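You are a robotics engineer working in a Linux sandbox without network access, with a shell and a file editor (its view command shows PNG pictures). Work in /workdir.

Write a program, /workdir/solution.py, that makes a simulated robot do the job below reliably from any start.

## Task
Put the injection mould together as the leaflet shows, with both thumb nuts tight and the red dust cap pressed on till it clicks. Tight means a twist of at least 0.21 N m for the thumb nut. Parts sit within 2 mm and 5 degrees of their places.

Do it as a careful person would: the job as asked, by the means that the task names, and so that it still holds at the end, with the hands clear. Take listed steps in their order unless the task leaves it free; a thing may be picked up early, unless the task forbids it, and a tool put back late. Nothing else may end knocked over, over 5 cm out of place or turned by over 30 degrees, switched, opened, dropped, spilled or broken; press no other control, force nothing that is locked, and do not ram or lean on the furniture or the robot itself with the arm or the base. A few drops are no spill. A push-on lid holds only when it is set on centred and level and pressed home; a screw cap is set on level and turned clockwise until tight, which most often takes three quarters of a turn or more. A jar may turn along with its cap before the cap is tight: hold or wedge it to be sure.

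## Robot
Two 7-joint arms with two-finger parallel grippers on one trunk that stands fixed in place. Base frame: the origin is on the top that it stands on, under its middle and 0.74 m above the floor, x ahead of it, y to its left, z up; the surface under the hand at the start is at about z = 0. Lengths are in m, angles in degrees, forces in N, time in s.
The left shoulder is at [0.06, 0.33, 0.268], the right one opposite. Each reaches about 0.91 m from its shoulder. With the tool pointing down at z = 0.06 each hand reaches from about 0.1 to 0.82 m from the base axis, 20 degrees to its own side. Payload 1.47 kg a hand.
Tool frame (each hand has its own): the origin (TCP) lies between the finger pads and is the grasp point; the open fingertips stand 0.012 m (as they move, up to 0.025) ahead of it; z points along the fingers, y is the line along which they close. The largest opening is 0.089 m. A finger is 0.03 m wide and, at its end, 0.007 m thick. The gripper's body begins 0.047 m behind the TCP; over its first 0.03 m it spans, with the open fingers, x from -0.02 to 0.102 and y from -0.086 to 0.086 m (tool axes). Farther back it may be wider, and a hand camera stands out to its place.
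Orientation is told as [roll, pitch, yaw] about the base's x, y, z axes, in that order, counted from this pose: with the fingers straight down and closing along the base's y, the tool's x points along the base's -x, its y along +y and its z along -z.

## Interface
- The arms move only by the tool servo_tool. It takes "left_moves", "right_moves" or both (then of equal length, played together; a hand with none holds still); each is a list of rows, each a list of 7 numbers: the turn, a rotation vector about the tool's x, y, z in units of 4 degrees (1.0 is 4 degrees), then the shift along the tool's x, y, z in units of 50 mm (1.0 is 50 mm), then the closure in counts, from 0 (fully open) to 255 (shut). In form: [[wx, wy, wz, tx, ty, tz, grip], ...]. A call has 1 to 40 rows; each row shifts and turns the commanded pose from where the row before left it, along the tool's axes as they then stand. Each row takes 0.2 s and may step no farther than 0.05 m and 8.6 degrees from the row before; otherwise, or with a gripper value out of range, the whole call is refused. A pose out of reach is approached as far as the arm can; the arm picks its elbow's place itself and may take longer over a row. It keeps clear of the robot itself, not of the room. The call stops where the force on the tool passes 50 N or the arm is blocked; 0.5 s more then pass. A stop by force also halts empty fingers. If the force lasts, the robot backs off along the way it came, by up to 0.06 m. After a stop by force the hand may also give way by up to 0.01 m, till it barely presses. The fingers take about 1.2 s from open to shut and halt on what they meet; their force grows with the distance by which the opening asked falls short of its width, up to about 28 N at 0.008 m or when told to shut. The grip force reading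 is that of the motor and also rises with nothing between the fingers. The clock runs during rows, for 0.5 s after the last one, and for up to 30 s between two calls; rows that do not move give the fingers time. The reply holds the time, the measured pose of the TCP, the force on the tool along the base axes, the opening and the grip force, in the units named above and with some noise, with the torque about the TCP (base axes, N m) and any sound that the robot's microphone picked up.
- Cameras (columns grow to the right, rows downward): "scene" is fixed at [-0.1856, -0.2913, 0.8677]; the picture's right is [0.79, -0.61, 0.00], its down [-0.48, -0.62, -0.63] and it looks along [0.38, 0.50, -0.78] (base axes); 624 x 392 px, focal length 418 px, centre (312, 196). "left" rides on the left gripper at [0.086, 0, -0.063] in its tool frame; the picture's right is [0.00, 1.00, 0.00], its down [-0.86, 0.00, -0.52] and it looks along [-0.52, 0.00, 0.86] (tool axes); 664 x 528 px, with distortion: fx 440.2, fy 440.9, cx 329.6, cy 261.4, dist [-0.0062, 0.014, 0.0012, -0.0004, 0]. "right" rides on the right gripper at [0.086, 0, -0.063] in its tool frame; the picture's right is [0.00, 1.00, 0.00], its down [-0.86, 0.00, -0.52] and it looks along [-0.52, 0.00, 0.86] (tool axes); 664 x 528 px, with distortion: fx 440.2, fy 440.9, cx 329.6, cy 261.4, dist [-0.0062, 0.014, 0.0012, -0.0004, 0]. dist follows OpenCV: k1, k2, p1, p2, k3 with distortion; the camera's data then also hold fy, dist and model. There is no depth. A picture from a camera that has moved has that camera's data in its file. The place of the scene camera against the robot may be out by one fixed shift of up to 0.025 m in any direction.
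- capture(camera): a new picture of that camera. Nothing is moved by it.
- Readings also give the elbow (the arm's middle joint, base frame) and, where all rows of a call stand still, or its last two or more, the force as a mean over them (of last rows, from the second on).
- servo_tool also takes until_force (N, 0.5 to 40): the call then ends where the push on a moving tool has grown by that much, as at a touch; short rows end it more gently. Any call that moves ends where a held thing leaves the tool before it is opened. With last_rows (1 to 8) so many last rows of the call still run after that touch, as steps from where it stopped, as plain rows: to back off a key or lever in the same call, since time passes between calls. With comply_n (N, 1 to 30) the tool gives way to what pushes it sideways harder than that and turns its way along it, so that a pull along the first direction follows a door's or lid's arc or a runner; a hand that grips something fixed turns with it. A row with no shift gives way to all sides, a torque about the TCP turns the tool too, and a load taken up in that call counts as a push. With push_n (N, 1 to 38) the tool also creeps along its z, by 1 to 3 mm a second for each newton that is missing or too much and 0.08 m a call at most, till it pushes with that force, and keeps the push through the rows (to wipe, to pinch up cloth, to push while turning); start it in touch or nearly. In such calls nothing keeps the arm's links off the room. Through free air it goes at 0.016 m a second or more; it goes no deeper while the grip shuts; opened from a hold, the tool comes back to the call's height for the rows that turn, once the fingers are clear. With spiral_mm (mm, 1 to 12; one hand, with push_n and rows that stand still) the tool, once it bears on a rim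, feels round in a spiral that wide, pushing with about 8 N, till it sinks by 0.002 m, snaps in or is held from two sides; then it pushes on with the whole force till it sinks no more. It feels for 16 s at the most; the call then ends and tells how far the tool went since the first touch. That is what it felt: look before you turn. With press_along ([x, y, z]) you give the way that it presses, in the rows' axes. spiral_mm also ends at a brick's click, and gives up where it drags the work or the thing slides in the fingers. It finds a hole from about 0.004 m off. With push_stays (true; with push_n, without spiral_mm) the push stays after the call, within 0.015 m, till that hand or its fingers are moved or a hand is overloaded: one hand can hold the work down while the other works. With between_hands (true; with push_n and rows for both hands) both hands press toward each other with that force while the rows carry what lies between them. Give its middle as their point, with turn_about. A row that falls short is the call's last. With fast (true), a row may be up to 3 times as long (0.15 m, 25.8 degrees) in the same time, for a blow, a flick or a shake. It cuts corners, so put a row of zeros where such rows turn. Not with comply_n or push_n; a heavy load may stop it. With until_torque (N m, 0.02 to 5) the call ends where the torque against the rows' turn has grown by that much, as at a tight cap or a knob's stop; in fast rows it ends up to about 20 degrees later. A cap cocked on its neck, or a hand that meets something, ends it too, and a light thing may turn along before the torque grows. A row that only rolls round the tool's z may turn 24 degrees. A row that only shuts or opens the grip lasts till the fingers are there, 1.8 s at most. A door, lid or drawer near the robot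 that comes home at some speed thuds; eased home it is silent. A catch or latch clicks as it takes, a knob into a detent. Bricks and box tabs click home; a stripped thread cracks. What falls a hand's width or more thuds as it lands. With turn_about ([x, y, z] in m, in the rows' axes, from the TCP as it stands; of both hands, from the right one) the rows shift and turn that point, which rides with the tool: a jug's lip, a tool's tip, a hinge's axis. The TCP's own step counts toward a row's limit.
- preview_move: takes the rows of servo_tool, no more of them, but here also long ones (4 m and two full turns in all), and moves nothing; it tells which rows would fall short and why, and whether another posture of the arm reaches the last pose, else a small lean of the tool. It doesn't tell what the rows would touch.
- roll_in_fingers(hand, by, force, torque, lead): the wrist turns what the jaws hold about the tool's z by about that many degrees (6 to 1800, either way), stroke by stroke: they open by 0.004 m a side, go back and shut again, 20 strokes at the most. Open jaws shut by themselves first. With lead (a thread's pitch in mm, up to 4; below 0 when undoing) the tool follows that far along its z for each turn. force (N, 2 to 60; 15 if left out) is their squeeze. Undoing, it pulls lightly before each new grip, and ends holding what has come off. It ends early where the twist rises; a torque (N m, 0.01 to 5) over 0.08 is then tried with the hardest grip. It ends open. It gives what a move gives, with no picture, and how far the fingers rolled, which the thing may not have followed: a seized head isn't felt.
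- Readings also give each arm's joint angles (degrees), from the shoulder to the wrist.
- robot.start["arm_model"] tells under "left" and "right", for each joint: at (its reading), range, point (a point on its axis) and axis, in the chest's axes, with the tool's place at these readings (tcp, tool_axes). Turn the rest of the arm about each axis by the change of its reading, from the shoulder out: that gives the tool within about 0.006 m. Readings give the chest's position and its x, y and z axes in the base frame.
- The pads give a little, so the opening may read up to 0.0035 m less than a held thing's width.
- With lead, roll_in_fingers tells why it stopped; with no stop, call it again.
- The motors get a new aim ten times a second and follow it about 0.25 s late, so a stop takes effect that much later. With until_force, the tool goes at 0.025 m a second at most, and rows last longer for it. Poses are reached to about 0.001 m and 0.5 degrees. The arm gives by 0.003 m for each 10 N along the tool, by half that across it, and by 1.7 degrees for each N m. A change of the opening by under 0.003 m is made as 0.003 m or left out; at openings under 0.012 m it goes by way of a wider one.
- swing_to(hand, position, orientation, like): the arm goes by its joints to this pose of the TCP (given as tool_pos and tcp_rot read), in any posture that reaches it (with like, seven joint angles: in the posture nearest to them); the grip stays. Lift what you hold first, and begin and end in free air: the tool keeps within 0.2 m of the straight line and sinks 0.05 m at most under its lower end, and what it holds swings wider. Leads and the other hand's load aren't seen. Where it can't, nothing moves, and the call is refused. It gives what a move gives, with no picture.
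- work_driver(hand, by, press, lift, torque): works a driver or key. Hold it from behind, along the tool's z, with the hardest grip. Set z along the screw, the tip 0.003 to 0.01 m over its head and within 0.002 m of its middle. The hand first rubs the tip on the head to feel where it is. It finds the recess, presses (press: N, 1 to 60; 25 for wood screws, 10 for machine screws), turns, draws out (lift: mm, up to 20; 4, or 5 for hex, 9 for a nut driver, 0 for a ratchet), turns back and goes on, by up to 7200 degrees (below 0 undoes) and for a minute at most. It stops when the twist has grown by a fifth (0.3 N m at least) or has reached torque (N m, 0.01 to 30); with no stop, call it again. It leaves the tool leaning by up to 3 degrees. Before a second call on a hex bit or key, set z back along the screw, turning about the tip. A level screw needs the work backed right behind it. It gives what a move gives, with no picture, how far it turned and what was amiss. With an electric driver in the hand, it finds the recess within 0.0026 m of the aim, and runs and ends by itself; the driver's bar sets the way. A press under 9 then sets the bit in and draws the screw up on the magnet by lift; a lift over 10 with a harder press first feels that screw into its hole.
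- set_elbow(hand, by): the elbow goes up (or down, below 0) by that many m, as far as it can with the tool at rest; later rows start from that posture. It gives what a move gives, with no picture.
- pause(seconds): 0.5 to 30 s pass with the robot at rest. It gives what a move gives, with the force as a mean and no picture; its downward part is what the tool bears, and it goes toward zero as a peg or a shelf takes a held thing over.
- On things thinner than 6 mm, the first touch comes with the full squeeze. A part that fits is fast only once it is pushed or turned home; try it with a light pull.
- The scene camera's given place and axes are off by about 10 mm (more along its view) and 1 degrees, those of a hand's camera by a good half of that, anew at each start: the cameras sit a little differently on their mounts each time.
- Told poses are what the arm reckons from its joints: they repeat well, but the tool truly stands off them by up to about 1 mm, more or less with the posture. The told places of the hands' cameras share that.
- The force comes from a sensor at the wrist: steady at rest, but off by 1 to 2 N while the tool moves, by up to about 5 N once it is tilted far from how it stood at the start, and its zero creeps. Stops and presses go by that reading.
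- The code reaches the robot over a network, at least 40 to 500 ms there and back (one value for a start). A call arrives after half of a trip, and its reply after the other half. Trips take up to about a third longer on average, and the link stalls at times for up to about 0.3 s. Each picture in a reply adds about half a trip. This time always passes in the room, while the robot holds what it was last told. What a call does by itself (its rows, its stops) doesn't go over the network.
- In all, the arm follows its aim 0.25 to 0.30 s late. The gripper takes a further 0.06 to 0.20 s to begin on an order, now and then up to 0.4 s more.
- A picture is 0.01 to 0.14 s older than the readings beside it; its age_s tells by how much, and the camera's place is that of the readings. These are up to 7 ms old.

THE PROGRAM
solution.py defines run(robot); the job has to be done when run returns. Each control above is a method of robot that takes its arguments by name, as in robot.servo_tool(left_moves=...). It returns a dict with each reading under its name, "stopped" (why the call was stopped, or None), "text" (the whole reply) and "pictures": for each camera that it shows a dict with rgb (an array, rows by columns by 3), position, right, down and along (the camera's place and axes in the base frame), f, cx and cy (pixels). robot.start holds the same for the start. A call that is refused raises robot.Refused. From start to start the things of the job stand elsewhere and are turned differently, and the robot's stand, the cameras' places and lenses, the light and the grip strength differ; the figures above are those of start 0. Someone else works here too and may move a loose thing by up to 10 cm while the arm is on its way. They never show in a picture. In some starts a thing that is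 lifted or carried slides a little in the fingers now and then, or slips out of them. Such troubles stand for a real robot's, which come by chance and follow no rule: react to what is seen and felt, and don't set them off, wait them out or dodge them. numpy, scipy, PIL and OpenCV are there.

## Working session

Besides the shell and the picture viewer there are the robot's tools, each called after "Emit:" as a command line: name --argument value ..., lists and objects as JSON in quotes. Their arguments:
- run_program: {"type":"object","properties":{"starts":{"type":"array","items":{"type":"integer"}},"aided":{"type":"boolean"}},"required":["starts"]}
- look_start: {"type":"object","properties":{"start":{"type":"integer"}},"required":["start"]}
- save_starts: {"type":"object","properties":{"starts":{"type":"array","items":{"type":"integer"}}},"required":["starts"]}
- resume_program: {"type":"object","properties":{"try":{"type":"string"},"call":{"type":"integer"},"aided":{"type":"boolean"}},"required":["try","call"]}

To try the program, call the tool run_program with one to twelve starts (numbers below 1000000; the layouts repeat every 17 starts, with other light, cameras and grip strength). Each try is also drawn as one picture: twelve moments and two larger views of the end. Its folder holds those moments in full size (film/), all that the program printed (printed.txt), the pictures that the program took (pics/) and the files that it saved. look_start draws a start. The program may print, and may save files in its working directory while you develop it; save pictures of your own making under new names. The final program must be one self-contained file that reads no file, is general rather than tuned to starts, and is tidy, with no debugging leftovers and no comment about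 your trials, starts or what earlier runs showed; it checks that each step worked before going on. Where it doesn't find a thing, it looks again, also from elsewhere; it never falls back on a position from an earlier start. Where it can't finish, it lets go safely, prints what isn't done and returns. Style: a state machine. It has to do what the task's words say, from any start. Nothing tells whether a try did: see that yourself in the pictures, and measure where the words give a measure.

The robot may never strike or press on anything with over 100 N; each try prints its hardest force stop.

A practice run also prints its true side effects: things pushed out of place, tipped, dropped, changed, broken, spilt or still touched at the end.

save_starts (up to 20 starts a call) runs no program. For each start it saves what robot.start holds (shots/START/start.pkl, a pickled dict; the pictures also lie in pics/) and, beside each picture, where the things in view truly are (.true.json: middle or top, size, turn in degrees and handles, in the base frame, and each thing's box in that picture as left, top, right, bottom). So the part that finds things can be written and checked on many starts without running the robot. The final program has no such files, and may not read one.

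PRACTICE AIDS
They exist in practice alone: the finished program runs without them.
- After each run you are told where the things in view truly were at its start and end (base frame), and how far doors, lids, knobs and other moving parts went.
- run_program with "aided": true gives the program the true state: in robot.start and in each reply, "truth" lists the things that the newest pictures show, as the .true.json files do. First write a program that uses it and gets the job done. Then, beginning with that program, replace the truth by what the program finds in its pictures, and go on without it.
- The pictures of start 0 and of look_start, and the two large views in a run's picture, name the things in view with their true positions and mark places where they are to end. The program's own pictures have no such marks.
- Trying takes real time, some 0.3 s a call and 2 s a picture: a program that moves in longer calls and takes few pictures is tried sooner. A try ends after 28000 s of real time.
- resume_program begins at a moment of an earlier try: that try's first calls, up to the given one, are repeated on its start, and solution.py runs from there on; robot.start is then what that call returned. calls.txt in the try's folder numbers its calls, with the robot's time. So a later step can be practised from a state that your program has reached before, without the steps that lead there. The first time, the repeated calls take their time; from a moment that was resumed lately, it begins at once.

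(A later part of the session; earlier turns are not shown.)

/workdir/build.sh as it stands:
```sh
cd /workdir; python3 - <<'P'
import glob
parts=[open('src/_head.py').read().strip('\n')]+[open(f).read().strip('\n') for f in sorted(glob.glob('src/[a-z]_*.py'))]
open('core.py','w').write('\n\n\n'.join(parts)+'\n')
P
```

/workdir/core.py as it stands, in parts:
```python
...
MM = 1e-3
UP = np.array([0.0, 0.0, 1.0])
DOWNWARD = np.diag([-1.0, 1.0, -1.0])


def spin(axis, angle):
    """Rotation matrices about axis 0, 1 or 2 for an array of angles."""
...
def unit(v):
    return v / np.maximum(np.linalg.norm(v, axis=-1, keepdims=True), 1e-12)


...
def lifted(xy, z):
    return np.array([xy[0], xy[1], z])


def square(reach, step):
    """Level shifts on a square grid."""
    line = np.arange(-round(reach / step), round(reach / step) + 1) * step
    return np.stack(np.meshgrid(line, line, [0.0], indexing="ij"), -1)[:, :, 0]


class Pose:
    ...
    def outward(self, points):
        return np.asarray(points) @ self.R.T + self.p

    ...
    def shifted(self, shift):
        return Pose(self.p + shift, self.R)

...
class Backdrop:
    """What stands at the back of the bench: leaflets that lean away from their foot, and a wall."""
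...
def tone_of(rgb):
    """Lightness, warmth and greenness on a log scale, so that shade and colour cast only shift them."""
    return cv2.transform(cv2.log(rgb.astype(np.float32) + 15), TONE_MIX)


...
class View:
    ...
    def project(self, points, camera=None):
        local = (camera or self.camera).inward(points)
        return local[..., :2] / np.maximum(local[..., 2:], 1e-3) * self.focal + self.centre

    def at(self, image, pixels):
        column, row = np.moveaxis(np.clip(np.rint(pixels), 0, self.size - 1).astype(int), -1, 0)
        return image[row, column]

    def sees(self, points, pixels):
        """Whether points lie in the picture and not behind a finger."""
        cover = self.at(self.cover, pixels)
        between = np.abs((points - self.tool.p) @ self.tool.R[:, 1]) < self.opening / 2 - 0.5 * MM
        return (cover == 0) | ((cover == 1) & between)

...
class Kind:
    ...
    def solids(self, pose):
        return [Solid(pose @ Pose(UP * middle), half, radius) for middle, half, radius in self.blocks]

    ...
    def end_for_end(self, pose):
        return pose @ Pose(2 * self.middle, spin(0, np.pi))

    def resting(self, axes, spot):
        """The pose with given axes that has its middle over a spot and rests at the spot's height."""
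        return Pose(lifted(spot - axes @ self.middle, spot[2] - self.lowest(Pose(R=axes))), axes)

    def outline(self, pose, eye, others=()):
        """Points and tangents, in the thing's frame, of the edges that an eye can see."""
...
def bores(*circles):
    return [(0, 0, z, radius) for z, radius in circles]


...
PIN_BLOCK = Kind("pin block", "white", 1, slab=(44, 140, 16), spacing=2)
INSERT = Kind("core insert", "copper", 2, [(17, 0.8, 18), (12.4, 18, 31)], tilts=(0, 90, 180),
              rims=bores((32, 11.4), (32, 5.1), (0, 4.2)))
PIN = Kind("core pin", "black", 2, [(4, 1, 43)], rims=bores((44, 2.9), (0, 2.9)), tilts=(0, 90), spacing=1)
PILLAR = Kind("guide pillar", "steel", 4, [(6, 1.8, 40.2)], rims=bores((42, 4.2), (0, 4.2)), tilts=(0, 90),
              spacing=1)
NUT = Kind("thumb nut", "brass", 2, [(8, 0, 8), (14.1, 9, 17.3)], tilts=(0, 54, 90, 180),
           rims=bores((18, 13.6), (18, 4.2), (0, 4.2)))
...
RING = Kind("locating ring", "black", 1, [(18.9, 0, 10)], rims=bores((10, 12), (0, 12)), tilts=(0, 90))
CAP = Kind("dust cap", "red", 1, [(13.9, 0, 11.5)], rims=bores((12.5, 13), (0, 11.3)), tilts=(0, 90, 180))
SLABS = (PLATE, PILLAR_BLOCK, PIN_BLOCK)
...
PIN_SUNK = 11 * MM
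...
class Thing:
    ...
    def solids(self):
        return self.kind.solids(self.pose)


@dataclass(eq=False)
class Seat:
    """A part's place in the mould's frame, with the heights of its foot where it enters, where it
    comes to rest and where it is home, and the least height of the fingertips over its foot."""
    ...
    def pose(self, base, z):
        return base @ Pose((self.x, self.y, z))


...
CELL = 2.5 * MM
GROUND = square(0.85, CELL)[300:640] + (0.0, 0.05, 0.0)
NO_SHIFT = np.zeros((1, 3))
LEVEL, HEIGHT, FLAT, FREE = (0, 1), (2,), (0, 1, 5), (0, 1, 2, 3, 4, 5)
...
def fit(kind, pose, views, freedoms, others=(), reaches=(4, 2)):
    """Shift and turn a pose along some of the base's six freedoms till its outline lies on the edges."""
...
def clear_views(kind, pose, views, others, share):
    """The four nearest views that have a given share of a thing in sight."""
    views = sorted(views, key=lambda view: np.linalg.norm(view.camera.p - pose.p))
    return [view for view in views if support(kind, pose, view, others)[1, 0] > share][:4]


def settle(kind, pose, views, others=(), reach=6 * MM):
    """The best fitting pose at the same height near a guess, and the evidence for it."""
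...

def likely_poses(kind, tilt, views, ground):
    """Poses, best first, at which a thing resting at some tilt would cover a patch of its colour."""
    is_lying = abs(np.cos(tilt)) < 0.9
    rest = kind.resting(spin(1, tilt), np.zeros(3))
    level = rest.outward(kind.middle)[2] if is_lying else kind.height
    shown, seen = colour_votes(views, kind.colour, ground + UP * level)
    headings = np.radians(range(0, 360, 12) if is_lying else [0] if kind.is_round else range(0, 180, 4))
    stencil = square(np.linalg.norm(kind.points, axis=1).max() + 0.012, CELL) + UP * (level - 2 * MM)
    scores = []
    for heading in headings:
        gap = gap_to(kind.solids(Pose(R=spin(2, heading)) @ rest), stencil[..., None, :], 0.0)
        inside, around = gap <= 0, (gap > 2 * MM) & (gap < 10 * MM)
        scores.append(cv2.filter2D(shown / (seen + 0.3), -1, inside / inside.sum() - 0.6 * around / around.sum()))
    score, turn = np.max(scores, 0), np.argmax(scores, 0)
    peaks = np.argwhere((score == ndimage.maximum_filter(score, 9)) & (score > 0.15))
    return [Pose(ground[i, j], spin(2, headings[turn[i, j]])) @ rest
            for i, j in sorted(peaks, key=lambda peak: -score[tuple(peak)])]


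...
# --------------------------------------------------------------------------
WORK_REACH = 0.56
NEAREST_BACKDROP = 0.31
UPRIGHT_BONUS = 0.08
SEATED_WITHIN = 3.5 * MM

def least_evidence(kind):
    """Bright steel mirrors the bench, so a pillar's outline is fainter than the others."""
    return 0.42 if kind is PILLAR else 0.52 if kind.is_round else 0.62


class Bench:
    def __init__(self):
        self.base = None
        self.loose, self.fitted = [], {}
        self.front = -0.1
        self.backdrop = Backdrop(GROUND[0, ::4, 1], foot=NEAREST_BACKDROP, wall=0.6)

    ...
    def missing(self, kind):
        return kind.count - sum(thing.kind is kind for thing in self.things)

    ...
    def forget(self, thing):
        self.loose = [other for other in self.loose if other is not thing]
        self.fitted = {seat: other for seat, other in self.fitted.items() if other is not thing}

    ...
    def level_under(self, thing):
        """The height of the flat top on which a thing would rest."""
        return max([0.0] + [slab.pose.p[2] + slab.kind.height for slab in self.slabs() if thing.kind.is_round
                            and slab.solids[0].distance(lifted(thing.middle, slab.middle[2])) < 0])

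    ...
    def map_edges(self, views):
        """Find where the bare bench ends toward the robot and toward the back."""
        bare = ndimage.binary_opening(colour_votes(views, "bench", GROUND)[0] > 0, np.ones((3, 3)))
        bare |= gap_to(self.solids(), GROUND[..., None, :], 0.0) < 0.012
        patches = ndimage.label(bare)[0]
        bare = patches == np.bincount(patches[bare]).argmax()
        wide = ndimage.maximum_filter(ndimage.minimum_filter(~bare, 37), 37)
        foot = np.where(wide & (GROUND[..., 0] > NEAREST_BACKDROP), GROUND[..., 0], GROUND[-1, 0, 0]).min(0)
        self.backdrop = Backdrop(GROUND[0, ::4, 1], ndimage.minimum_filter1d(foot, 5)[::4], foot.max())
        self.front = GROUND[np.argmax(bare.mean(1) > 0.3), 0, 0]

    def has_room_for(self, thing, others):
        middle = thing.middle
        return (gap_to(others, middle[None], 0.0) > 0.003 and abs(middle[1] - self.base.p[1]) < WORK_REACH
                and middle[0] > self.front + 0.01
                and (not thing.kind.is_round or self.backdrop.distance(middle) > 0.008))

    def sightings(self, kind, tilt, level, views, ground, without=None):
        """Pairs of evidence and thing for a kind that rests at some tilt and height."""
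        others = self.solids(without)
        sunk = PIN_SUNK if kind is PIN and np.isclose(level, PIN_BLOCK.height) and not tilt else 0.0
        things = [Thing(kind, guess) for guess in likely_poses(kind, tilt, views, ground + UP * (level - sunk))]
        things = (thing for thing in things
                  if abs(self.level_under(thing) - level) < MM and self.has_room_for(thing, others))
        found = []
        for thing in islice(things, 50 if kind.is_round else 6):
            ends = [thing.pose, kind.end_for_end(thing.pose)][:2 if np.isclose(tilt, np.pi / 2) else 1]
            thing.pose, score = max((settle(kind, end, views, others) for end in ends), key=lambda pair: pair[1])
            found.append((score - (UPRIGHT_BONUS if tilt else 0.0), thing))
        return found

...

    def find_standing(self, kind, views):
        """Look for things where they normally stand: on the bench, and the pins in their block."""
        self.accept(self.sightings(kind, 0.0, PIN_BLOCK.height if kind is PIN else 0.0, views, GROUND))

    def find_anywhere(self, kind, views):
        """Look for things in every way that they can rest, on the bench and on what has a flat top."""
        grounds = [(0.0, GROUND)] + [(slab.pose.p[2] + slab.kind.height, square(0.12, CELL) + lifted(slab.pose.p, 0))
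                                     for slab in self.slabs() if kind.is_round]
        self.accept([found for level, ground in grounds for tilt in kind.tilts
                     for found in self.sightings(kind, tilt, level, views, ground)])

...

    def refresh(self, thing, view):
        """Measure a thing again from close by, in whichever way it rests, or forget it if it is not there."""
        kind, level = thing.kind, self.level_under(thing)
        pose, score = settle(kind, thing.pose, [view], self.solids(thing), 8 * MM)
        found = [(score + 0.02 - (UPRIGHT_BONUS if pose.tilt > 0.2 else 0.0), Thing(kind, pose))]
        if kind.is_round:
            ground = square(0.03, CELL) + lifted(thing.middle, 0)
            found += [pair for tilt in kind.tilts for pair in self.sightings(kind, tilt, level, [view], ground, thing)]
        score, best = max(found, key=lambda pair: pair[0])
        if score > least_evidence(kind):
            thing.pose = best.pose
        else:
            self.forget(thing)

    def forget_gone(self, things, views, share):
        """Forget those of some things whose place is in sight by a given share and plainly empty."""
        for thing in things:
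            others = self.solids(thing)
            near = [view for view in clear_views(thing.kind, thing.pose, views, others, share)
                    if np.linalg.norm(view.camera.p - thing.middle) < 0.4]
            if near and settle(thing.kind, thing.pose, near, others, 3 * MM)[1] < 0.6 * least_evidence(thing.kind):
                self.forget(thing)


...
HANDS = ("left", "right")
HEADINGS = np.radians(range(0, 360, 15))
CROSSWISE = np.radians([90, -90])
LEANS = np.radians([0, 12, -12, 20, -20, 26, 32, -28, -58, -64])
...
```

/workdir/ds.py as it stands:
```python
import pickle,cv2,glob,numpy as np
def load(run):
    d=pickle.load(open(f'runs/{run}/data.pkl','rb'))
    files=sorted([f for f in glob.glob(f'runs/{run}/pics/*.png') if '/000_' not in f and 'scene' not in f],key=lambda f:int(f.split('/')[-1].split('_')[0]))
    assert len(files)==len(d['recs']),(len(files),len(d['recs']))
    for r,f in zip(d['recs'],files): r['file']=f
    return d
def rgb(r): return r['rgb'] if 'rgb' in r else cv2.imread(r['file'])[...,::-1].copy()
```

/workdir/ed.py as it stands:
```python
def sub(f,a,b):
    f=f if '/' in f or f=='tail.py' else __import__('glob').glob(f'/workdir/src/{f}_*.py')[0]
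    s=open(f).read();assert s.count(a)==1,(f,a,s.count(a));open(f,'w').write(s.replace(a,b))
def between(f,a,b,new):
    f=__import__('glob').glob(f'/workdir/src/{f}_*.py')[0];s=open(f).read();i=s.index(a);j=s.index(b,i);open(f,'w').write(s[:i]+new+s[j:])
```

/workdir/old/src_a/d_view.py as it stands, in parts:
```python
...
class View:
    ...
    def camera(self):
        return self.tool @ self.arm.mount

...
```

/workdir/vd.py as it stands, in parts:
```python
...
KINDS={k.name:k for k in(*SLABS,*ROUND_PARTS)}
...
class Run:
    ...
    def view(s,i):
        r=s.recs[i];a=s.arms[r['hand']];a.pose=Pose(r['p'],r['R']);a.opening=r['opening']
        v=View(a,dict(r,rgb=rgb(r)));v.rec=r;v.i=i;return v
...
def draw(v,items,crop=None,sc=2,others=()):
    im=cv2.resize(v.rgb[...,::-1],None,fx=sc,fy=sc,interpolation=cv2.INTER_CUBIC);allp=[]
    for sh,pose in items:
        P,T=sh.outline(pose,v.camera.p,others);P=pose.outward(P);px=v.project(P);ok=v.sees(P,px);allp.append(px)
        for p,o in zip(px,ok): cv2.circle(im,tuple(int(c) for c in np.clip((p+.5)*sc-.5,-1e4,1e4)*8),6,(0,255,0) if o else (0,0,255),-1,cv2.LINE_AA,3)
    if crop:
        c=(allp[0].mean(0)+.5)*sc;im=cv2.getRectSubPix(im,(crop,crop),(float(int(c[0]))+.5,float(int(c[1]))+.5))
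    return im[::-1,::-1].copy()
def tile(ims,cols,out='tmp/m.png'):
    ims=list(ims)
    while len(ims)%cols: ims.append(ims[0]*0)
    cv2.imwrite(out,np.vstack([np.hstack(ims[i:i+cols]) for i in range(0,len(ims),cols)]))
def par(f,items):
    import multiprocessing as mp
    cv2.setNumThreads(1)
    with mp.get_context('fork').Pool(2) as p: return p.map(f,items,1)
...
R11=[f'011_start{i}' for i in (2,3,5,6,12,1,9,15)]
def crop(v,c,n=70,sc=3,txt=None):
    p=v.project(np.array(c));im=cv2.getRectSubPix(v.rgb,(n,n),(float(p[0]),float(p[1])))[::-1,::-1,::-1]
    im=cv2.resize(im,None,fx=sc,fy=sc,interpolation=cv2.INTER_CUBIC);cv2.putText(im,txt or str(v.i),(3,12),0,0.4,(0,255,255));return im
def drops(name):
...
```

View /workdir/tmp/m.png

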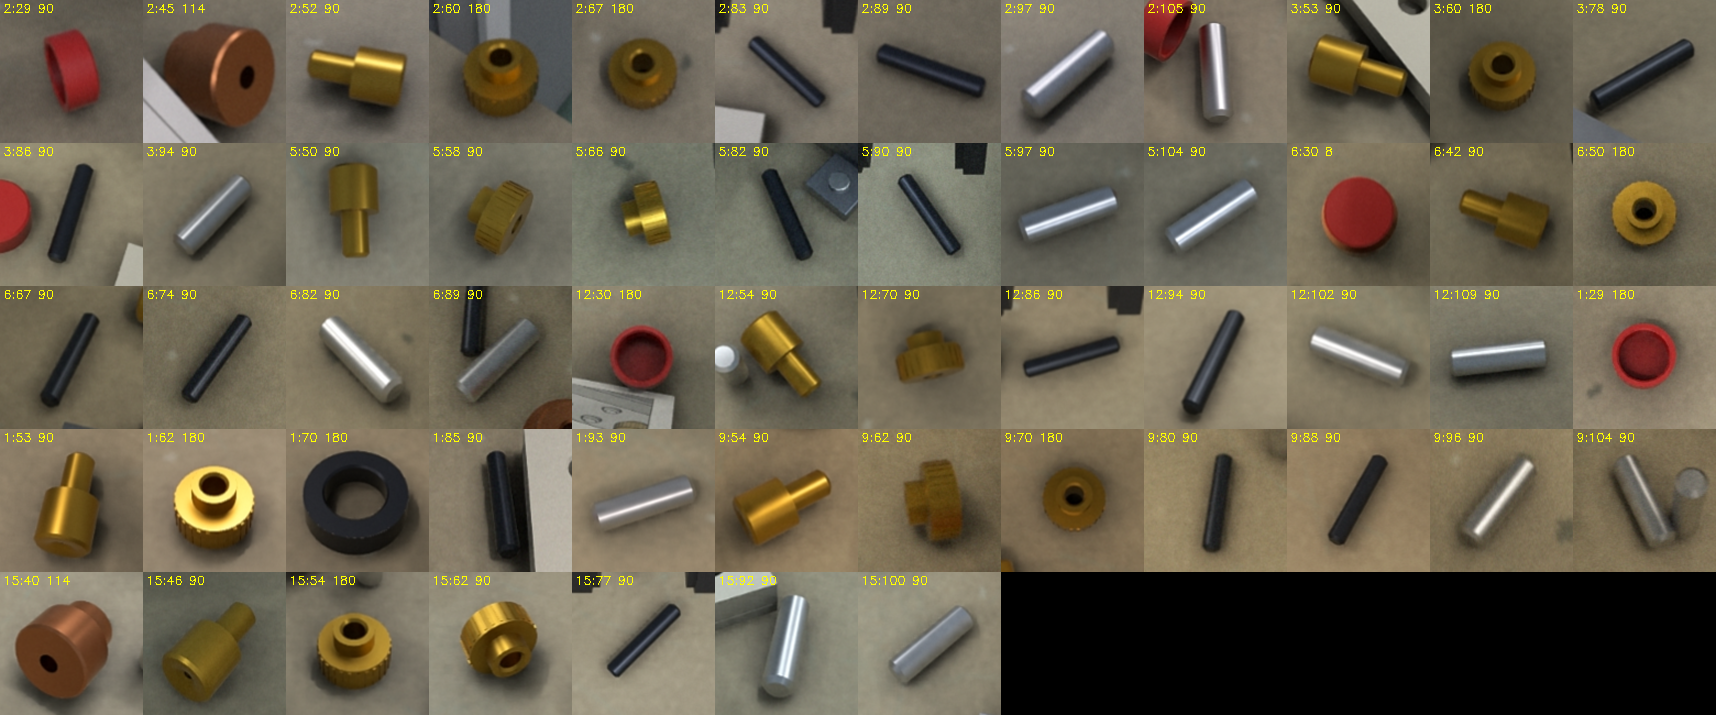

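```bash
cd /workdir && python3 - <<'E'
from ed import *
sub('e','tilts=(0, 90, 180),\n              rims=bores((32','tilts=(0, 90, 114, 180),\n              rims=bores((32')
sub('e','tilts=(0, 54, 90, 180)','tilts=(0, 52, 90, 180)')
E
sh build.sh
cat > t33.py <<'E'
from vd import *
import core
def one(name):
    out=[]
    for r,b,t,far,near,mv in drops(name):
        k=KINDS[t['name']];c=np.array(t['centre']);vs=[r.view(i) for i in far];t0=time.time()
        if c[2]>0.03: continue
        G=square(0.05,CELL)+lifted(c,0);row=[]
        for tilt in k.tilts:
            f=[(s+(UPRIGHT_BONUS if tilt else 0),th) for s,th in b.sightings(k,tilt,0.0,vs,G) if np.linalg.norm((th.middle-c)[:2])<0.02]
            s,th=max(f,key=lambda p:p[0]) if f else (0,None)
            row.append(f"{'*' if abs(np.degrees(tilt)-t['tilt'])<5 else ' '}{np.degrees(tilt):.0f}:{s:.2f}/{np.linalg.norm(th.middle-c)*1e3 if th else 99:.0f}")
        out.append(f"{k.name[-6:]} {name[9:]}:{far[0]} v{len(vs)} "+' '.join(row))
    return out
print('\n'.join(sorted(sum(par(one,R11),[]))))
E
python3 t33.py; grep -h -A1 "GRASP" runs/010_start1/log.txt | grep held | cut -c1-50
```

```text
e bush 12:50 v4  0:0.09/20 *90:0.66/1  180:0.20/13
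e bush 15:44 v2  0:0.31/15 *90:0.74/1  180:0.30/14
e bush 1:49 v4  0:0.09/13 *90:0.68/0  180:0.13/13
e bush 2:49 v3  0:0.16/14 *90:0.64/1  180:0.17/12
e bush 3:49 v4  0:0.15/9 *90:0.66/1  180:0.29/12
e bush 5:46 v4  0:0.14/12 *90:0.67/1  180:0.17/15
e bush 6:38 v4  0:0.26/14 *90:0.72/0  180:0.28/15
e bush 9:50 v4  0:0.27/16 *90:0.70/1  180:0.23/14
g ring 12:74 v4 *0:0.95/1  90:0.17/19
g ring 15:66 v3 *0:0.94/1  90:0.23/19
g ring 1:66 v4  0:0.95/1  90:0.16/19
g ring 2:71 v4 *0:0.94/1  90:0.13/18
g ring 3:66 v4 *0:0.95/1  90:0.15/14
g ring 5:70 v4 *0:0.94/0  90:0.17/20
g ring 6:55 v4 *0:0.95/1  90:0.16/18
insert 12:34 v4 *0:0.78/1  90:0.27/1  114:0.32/3  180:0.51/1
insert 12:42 v4 *0:0.80/1  90:0.29/3  114:0.37/2  180:0.52/1
insert 15:36 v4  0:0.33/4  90:0.26/4 *114:0.78/2  180:0.37/8
insert 1:33 v4 *0:0.79/0  90:0.27/1  114:0.29/1  180:0.49/1
insert 1:41 v4 *0:0.79/1  90:0.27/4  114:0.35/2  180:0.49/1
insert 2:33 v4 *0:0.80/0  90:0.30/1  114:0.35/2  180:0.54/0
insert 2:41 v4  0:0.29/5  90:0.29/4 *114:0.66/2  180:0.32/3
insert 3:34 v3 *0:0.77/1  90:0.30/2  114:0.34/3  180:0.49/1
insert 3:41 v4 *0:0.81/1  90:0.30/3  114:0.32/2  180:0.53/1
insert 5:31 v3 *0:0.76/1  90:0.39/1  114:0.27/2  180:0.45/0
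insert 5:38 v4 *0:0.82/1  90:0.30/1  114:0.29/2  180:0.55/0
insert 9:34 v4 *0:0.74/1  90:0.30/1  114:0.31/2  180:0.46/2
insert 9:42 v4 *0:0.83/0  90:0.31/1  114:0.30/3  180:0.50/1
mb nut 12:58 v4 *0:0.92/1  52:0.59/4  90:0.27/7  180:0.59/1
mb nut 12:66 v4  0:0.52/5  52:0.39/2 *90:0.61/1  180:0.44/4
mb nut 15:50 v4  0:0.66/2  52:0.37/3  90:0.31/6 *180:0.78/1
mb nut 15:58 v4  0:0.48/5  52:0.28/2 *90:0.57/1  180:0.43/6
mb nut 1:58 v4  0:0.71/1  52:0.46/4  90:0.28/6 *180:0.81/1
mb nut 2:56 v4  0:0.00/99  52:0.00/99  90:0.00/99 *180:0.00/99
mb nut 2:63 v4  0:0.71/0  52:0.45/3  90:0.23/6 *180:0.79/0
mb nut 3:57 v3  0:0.61/3  52:0.37/5  90:0.27/6 *180:0.81/1
mb nut 5:54 v4  0:0.54/4  52:0.43/3 *90:0.61/2  180:0.45/6
mb nut 5:62 v4  0:0.55/5  52:0.31/2 *90:0.56/1  180:0.38/5
mb nut 6:46 v4  0:0.67/2  52:0.42/4  90:0.26/6 *180:0.80/1
mb nut 9:58 v4  0:0.56/6  52:0.39/2 *90:0.56/2  180:0.40/7
mb nut 9:66 v4  0:0.73/2  52:0.42/3  90:0.22/7 *180:0.79/1
pillar 12:106 v3  0:0.16/19 *90:0.60/1
pillar 12:98 v4  0:0.06/24 *90:0.59/1
pillar 15:89 v3  0:0.12/19 *90:0.56/0
pillar 15:96 v4  0:0.08/20 *90:0.54/1
pillar 1:89 v4  0:0.10/19 *90:0.60/1
pillar 1:97 v4 *0:0.67/1  90:0.00/99
pillar 2:101 v4  0:0.10/24 *90:0.52/0
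pillar 2:93 v4  0:0.09/16 *90:0.57/1
pillar 3:90 v4  0:0.09/15 *90:0.63/1
pillar 5:101 v3  0:0.15/19 *90:0.00/99
pillar 5:94 v3  0:0.24/16 *90:0.50/2
pillar 6:78 v4  0:0.08/19 *90:0.62/1
pillar 6:86 v3  0:0.14/18 *90:0.51/2
pillar 9:100 v4  0:0.10/23 *90:0.44/1
pillar 9:92 v4  0:0.10/20 *90:0.55/0
re pin 12:82 v4  0:0.05/23 *90:0.74/1
re pin 12:90 v4  0:0.08/25 *90:0.75/0
re pin 15:73 v4  0:0.19/25 *90:0.77/2
re pin 15:81 v4 *0:0.91/1  90:0.00/99
re pin 1:74 v3 *0:0.90/1  90:0.00/99
re pin 1:81 v4  0:0.02/25 *90:0.69/1
re pin 2:79 v4  0:0.10/25 *90:0.74/0
re pin 2:87 v2  0:0.12/24 *90:0.73/0
re pin 3:74 v4  0:0.07/23 *90:0.75/1
re pin 3:82 v4  0:0.17/19 *90:0.75/1
re pin 5:78 v4  0:0.00/99 *90:0.76/1
re pin 5:86 v4  0:0.06/21 *90:0.76/0
re pin 6:63 v4  0:0.15/25 *90:0.74/0
re pin 6:71 v3  0:0.17/19 *90:0.74/2
re pin 9:76 v4  0:0.08/22 *90:0.71/1
re pin 9:84 v4  0:0.08/25 *90:0.76/1
st cap 12:26 v4  0:0.92/1  90:0.37/10 *180:0.93/0
st cap 15:26 v4 *0:0.95/1  90:0.31/8  180:0.89/1
st cap 1:25 v4  0:0.94/1  90:0.27/8 *180:0.93/1
st cap 2:25 v4  0:0.47/8 *90:0.79/1  180:0.42/8
st cap 3:26 v4 *0:0.94/1  90:0.29/8  180:0.86/1
st cap 5:26 v1 *0:0.91/1  90:0.26/11  180:0.89/0
st cap 9:26 v4 *0:0.93/0  90:0.23/8  180:0.83/0
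   held [-0.   0.1 44.8] open 25.2 left hd 120 lea
   held [ 0.2  0.1 45.4] open 23.7 left hd -135 le
   held [ 0.6 -0.6 58.7] open 8.1 right hd 0 lean 
   held [-0.2 -0.7 58.7] open 8.1 right hd 0 lean 
   held [-0.2 -0.5 52. ] open 12.0 left hd 0 lean 
   held [ 0.  -0.6 51.9] open 12.0 left hd 0 lean 
   held [ 0.2 -0.  52. ] open 11.6 right hd 180 le
   held [ 0.5  0.3 52.3] open 11.6 left hd 0 lean 
   held [ 0.6  0.  23.7] open 58.0 left hd 94 lean
   held [ 0.5  0.1 30.1] open 27.6 left hd 45 lean
   held [ 0.6 -0.2 29.5] open 27.2 right hd 15 lea
   held [ 0.5 -0.2 48. ] open 22.0 left hd -15 lea
   held [ 0.  -0.1 26. ] open 37.6 right hd 60 lea
   held [ 0.4  0.  26.5] open 27.6 left hd -90 lea
```

```bash
cd /workdir && cat > t34.py <<'E'
from vd import *
ims=[]
for name in R11:
    for r,b,t,far,near,mv in drops(name):
        k=KINDS[t['name']];c=np.array(t['centre'])
        if k is NUT and t['tilt']==90 and near and len(ims)<16:
            vs=[r.view(i) for i in far];G=square(0.05,CELL)+lifted(c,0)
            s,th=max(b.sightings(k,np.pi/2,0.0,vs,G),key=lambda p:p[0])
            p=fit(k,th.pose,vs+[r.view(i) for i in near],FREE,reaches=(3,2))
            print(s,p.outward(k.middle)*1e3,c,np.degrees(p.tilt))
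            for i in near:
                v=r.view(i);ims+= [draw(v,[(k,p)],360,4),draw(v,[(k,p.shifted(0))],360,4)*0+crop(v,p.outward(k.middle),90,4)]
tile(ims[:16],4)
E
python3 t34.py
```

```text
0.5262158892676054 [443.31 304.43  13.13] [0.44 0.3  0.01] 90.17202853519356
0.4783873106261533 [ 410.6  -315.84   13.49] [ 0.41 -0.32  0.01] 89.2484010410064
0.5311188604845974 [ 166.39 -132.97   13.55] [ 0.17 -0.13  0.01] 90.36700367049733
0.4823899858539488 [455.47 -16.04  12.77] [ 0.46 -0.01  0.01] 89.98921324795033
```

View /workdir/tmp/m.png

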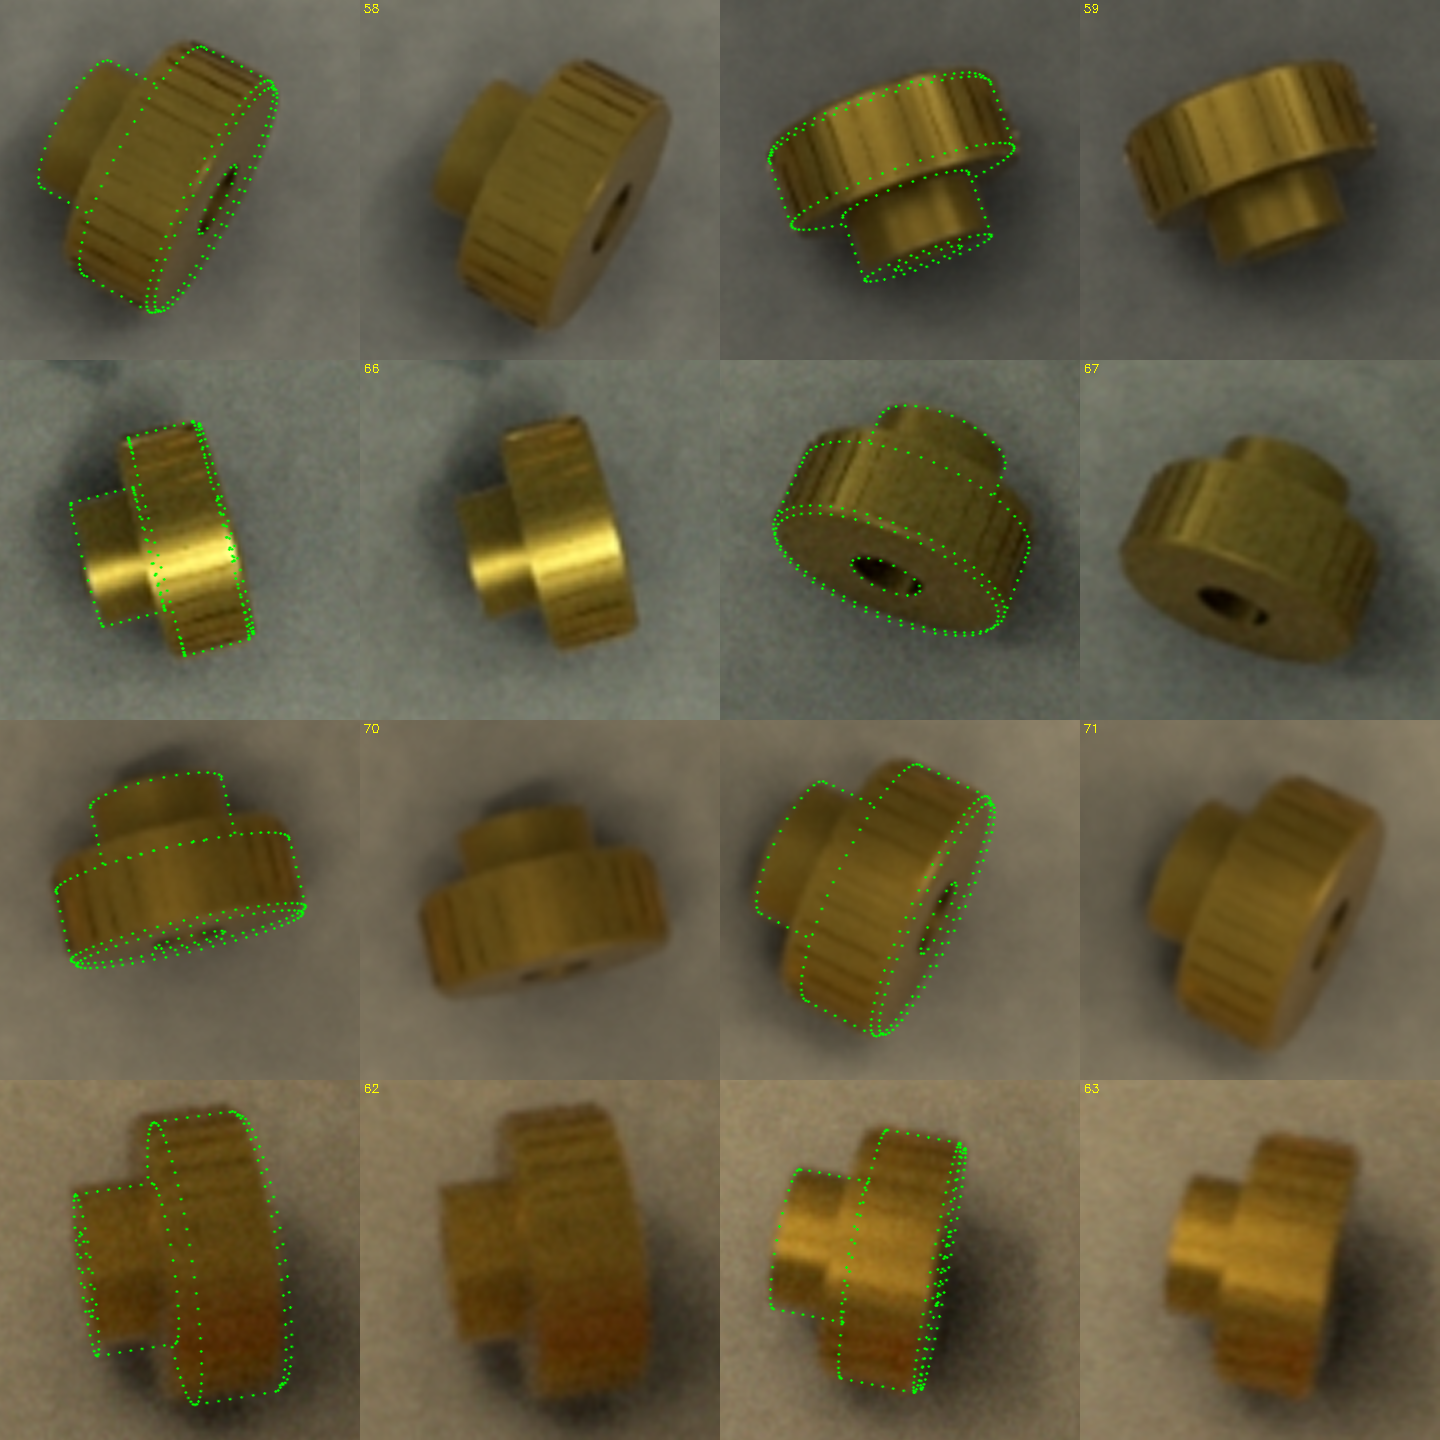

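```bash
cd /workdir && python3 - <<'E'
from ed import *
sub('e','[(8, 0, 8), (14.1, 9, 17.3)]','[(8, 0, 7), (14, 7.5, 17.3)]')
sub('g','''        self.backdrop = Backdrop(GROUND[0, ::4, 1], ndimage.minimum''','''        foot[bare.mean(0) < 0.1] = np.median(foot)
        self.backdrop = Backdrop(GROUND[0, ::4, 1], ndimage.minimum''')
E
sh build.sh
cat > t35.py <<'E'
from vd import *
def hollow(pose,views):
    ring=spin(2,np.linspace(0,2*np.pi,48,endpoint=False))[...,0];top=pose.outward(CAP.middle)+CAP.middle;out=[]
    for v in views:
        L=tone_of(v.rgb)[...,0];a,b=[v.at(L,v.project(top+r*ring)) for r in (0.0124,0.0095)];out.append(np.median(a-b))
    return np.round(out,2)
def one(name):
    out=[]
    for r,b,t,far,near,mv in drops(name):
        k=KINDS[t['name']];c=np.array(t['centre']);t0=time.time()
        if c[2]>0.03 or k not in(NUT,CAP): continue
        b.backdrop.foot=0.7;G=square(0.05,CELL)+lifted(c,0);line=f"{k.name[-6:]} {name[9:]}:{far[0]}"
        for ids in [far]+[[i] for i in near]:
            vs=[r.view(i) for i in ids];row=[]
            for tilt in k.tilts:
                f=[(s+(UPRIGHT_BONUS if tilt else 0),th) for s,th in b.sightings(k,tilt,0.0,vs,G) if np.linalg.norm((th.middle-c)[:2])<0.02]
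                s,th=max(f,key=lambda p:p[0]) if f else (0,None)
                row.append(f"{'*' if abs(np.degrees(tilt)-t['tilt'])<5 else ''}{s*100:.0f}")
                if k is CAP and tilt==0 and t['tilt']!=90: row.append(str(hollow(th.pose,vs)))
            line+=' | '+' '.join(row)
        out.append(line)
    return out
print('\n'.join(sorted(sum(par(one,R11),[]))))
E
python3 t35.py
```

```text
mb nut 12:58 | *92 56 31 60 | *87 64 47 54 | *88 62 25 52
mb nut 12:66 | 51 38 *68 44 | 44 49 *71 36 | 40 36 *71 38
mb nut 15:50 | 71 40 32 *79 | 80 58 37 *31 | 84 60 40 *75
mb nut 15:58 | 49 30 *65 44 | 55 80 *54 46 | 48 23 *27 45
mb nut 1:58 | 71 48 29 *81 | 78 65 41 *42 | 82 48 44 *29
mb nut 2:56 | 0 0 0 *0 | 0 0 0 *0
mb nut 2:63 | 72 45 24 *80 | 89 46 21 *76 | 76 49 51 *74
mb nut 3:57 | 64 46 28 *81 | 85 68 28 *62 | 88 44 36 *76
mb nut 5:54 | 54 41 *68 45 | 41 42 *71 39 | 51 54 *66 46
mb nut 5:62 | 57 37 *62 40 | 38 40 *57 35 | 52 45 *68 38
mb nut 6:46 | 68 40 27 *81 | 92 67 28 *72 | 85 66 18 *69
mb nut 9:58 | 52 38 *63 42 | 32 19 *50 32 | 38 33 *70 31
mb nut 9:66 | 74 39 22 *81 | 92 67 31 *78 | 74 55 60 *19
st cap 12:26 | 92 [0.47 0.4  0.53 0.58] 37 *93 | 93 [0.52] 1 *92 | 90 [0.58] 22 *87
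st cap 15:26 | *95 [-0.   -0.    0.01  0.01] 31 89 | *93 [0.01] 15 70 | *91 [0.01] 40 74
st cap 1:25 | 94 [0.77 0.59 0.94 0.64] 27 *93 | 93 [0.45] 21 *92 | 92 [1.05] 26 *92
st cap 2:25 | 47 *79 42 | 30 *78 31 | 39 *71 34
st cap 3:26 | *94 [-0.   -0.02 -0.01  0.01] 29 86 | *91 [-0.] 30 68 | *92 [0.01] 25 69
st cap 5:26 | *91 [0.] 26 89 | *92 [0.01] 52 72 | *90 [0.01] 25 69
st cap 9:26 | *93 [ 0.01 -0.03  0.03  0.03] 23 83 | *93 [0.] 19 67 | *88 [0.01] 28 68
```

```bash
cd /workdir && python3 - <<'E'
from ed import *
between('g','    def sightings(','    def find_standing(','''    def sightings(self, kind, tilt, level, views, ground):
        """Pairs of evidence and thing for a kind that rests at some tilt and height."""
        others = self.solids()
        sunk = PIN_SUNK if kind is PIN and np.isclose(level, PIN_BLOCK.height) and not tilt else 0.0
        things = [Thing(kind, guess) for guess in likely_poses(kind, tilt, views, ground + UP * (level - sunk))]
        things = (thing for thing in things
                  if abs(self.level_under(thing) - level) < MM and self.has_room_for(thing, others))
        found = []
        for thing in islice(things, 50 if kind is PILLAR else 12):
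            turns = [0.0]
            if np.sin(tilt) > 0.1 and kind not in (PIN, PILLAR):
                turns = HEADINGS[::3]
            guesses = [kind.resting(spin(2, turn) @ thing.pose.R, lifted(thing.middle, level - sunk)) for turn in turns]
            thing.pose, score = max((settle(kind, guess, views, others) for guess in guesses), key=lambda pair: pair[1])
            if kind is CAP and not tilt and is_hollow_up(thing.pose, views, others):
                thing.pose = kind.end_for_end(thing.pose)
            found.append((score - 0.15 * sum(thing.is_like(other) for other in self.refuted), thing))
        return found

    def accept(self, found):
        """Add the best borne out of some sightings for as long as things of their kind are missing.
        An upright outline is the simplest and fits most easily, so the others get a head start."""
        for score, thing in sorted(found, key=lambda pair: -pair[0] - 0.08 * (pair[1].pose.tilt > 0.2)):
            if (self.missing(thing.kind) and score > least_evidence(thing.kind)
                    and self.has_room_for(thing, self.solids())):
                self.loose.append(thing)

''')
between('g','    def refresh(','    def forget_gone(','''    def refresh(self, thing, view):
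        """Measure a thing again from close by, or forget it if it is not there."""
        pose, score = settle(thing.kind, thing.pose, [view], self.solids(thing), 8 * MM)
        if score > 0.8 * least_evidence(thing.kind):
            thing.pose = pose
        else:
            self.refuted.append(thing)
            self.forget(thing)

''')
sub('g','self.loose, self.fitted = [], {}','self.loose, self.refuted, self.fitted = [], [], {}')
sub('g','UPRIGHT_BONUS = 0.08\n','')
sub('g','WORK_REACH = 0.56','WORK_REACH = 0.65')
sub('e','''        return self.kind.solids(self.pose)
''','''        return self.kind.solids(self.pose)

    def is_like(self, other):
        return (self.kind is other.kind and np.linalg.norm(self.middle - other.middle) < 0.01
                and abs(self.pose.tilt - other.pose.tilt) < 0.2)
''')
sub('e','rims=bores((12.5, 13), (0, 11.3)), tilts=(0, 90, 180))','rims=bores((12.5, 13), (0, 11.3)), tilts=(0, 90))')
sub('f','def likely_poses(','''def is_hollow_up(pose, views, others):
    """Whether the cap lies on its back: its outline is the same, but it is darker within its rim."""
    top, ring = pose.outward(CAP.middle) + CAP.middle, spin(2, HEADINGS)[..., 0]
    shades = [np.subtract(*(view.at(tone_of(view.rgb)[..., 0], view.project(top + radius * ring))
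                            for radius in (12.4 * MM, 9.5 * MM)))
              for view in clear_views(CAP, pose, views, others, 0.25)]
    return bool(shades) and np.median(shades) > 0.18


def likely_poses(''')
sub('h','HEADINGS = np.radians(range(0, 360, 15))\n','')
sub('a','DOWNWARD = np.diag([-1.0, 1.0, -1.0])\n','DOWNWARD = np.diag([-1.0, 1.0, -1.0])\nHEADINGS = np.radians(range(0, 360, 15))\n')
E
sh build.sh
cat > t36.py <<'E'
from vd import *
import core
W=len(sys.argv)>1
def support_w(kind, pose, view, others=(), shifts=NO_SHIFT):
    points, tangents = kind.outline(pose, view.camera.p, others)
    if not len(points): return np.zeros((2, len(shifts)))
    unhidden = len(points) / len(kind.outline(pose, view.camera.p)[0]) if others else 1.0
    P,T=pose.outward(points),tangents @ pose.R.T
    normals = view.normals(P,T)[1]
    w=np.linalg.norm(np.cross(T,unit(P-view.camera.p)),axis=1)**2
    points = P + shifts[:, None]
    pixels = view.project(points)
    seen = view.sees(points, pixels)
    agreement = (view.at(view.field, pixels) * (normals @ (1, -1j)) ** 2).real
    return np.array([(agreement * seen*w).sum(1) / np.maximum((seen*w).sum(1), 1), seen.mean(1) * unhidden])
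if W: core.support=support_w
def one(name):
    out=[]
    for r,b,t,far,near,mv in drops(name):
        k=KINDS[t['name']];c=np.array(t['centre']);t0=time.time()
        if c[2]>0.03: continue
        for o in b.loose:
            if o.kind.is_round:   # things dropped earlier: bring their model near the truth
                o.pose=o.pose
        vs=[r.view(i) for i in far];F=[];acc=b.accept;b.accept=lambda f:(F.extend(f),acc(f));n=len(b.loose)
        b.map_edges(vs+[r.view(i) for i in range(12)])
        b.find_anywhere(k,vs);cpu=time.time()-t0
        same=[np.array(u['centre']) for j in far for u in r.recs[j]['truth'] if u['name']==k.name]
        false=max([s for s,th in F if min(np.linalg.norm((th.middle-u)[:2]) for u in same)>0.03]+[0])
        new=[th for th in b.loose[n:] if np.linalg.norm((th.middle-c)[:2])<0.02]
        line=f"{k.name[-6:]} {name[9:]}:{far[0]} t{t['tilt']} false {false:.2f} cpu {cpu:.0f} "
        if new:
            th=new[0];s=[s for s,x in F if x is th][0];ok=abs(np.degrees(th.pose.tilt)-t['tilt'])<5 or k is RING
            rival=max([s for s,x in F if np.linalg.norm((x.middle-c)[:2])<0.02 and abs(x.pose.tilt-th.pose.tilt)>0.2]+[0])
            line+=f"{'' if ok else 'WRONG'} {s:.2f} rival {rival:.2f} e{np.linalg.norm(th.middle-c)*1e3:.0f}"
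            for i in near:
                p,s=settle(k,th.pose,[r.view(i)],b.solids(th),8*MM);line+=f" | {s:.2f} e{np.linalg.norm(p.outward(k.middle)-c)*1e3:.0f}"
        else: line+='MISSED '+str(c)
        out.append(line)
    return out
print('\n'.join(sorted(sum(par(one,R11),[]))))
E
python3 t36.py > tmp/a.txt; python3 t36.py w > tmp/b.txt; paste <(cut -c1-95 tmp/a.txt) <(sed 's/.*false/ || false/; s/cpu [0-9]* //' tmp/b.txt) | grep -v -E "^g ring|^insert.* t0 "
```

```text
Still running in the background as job /tmp/bash_jobs.1000/286369d5a74a (pid 4647).
```

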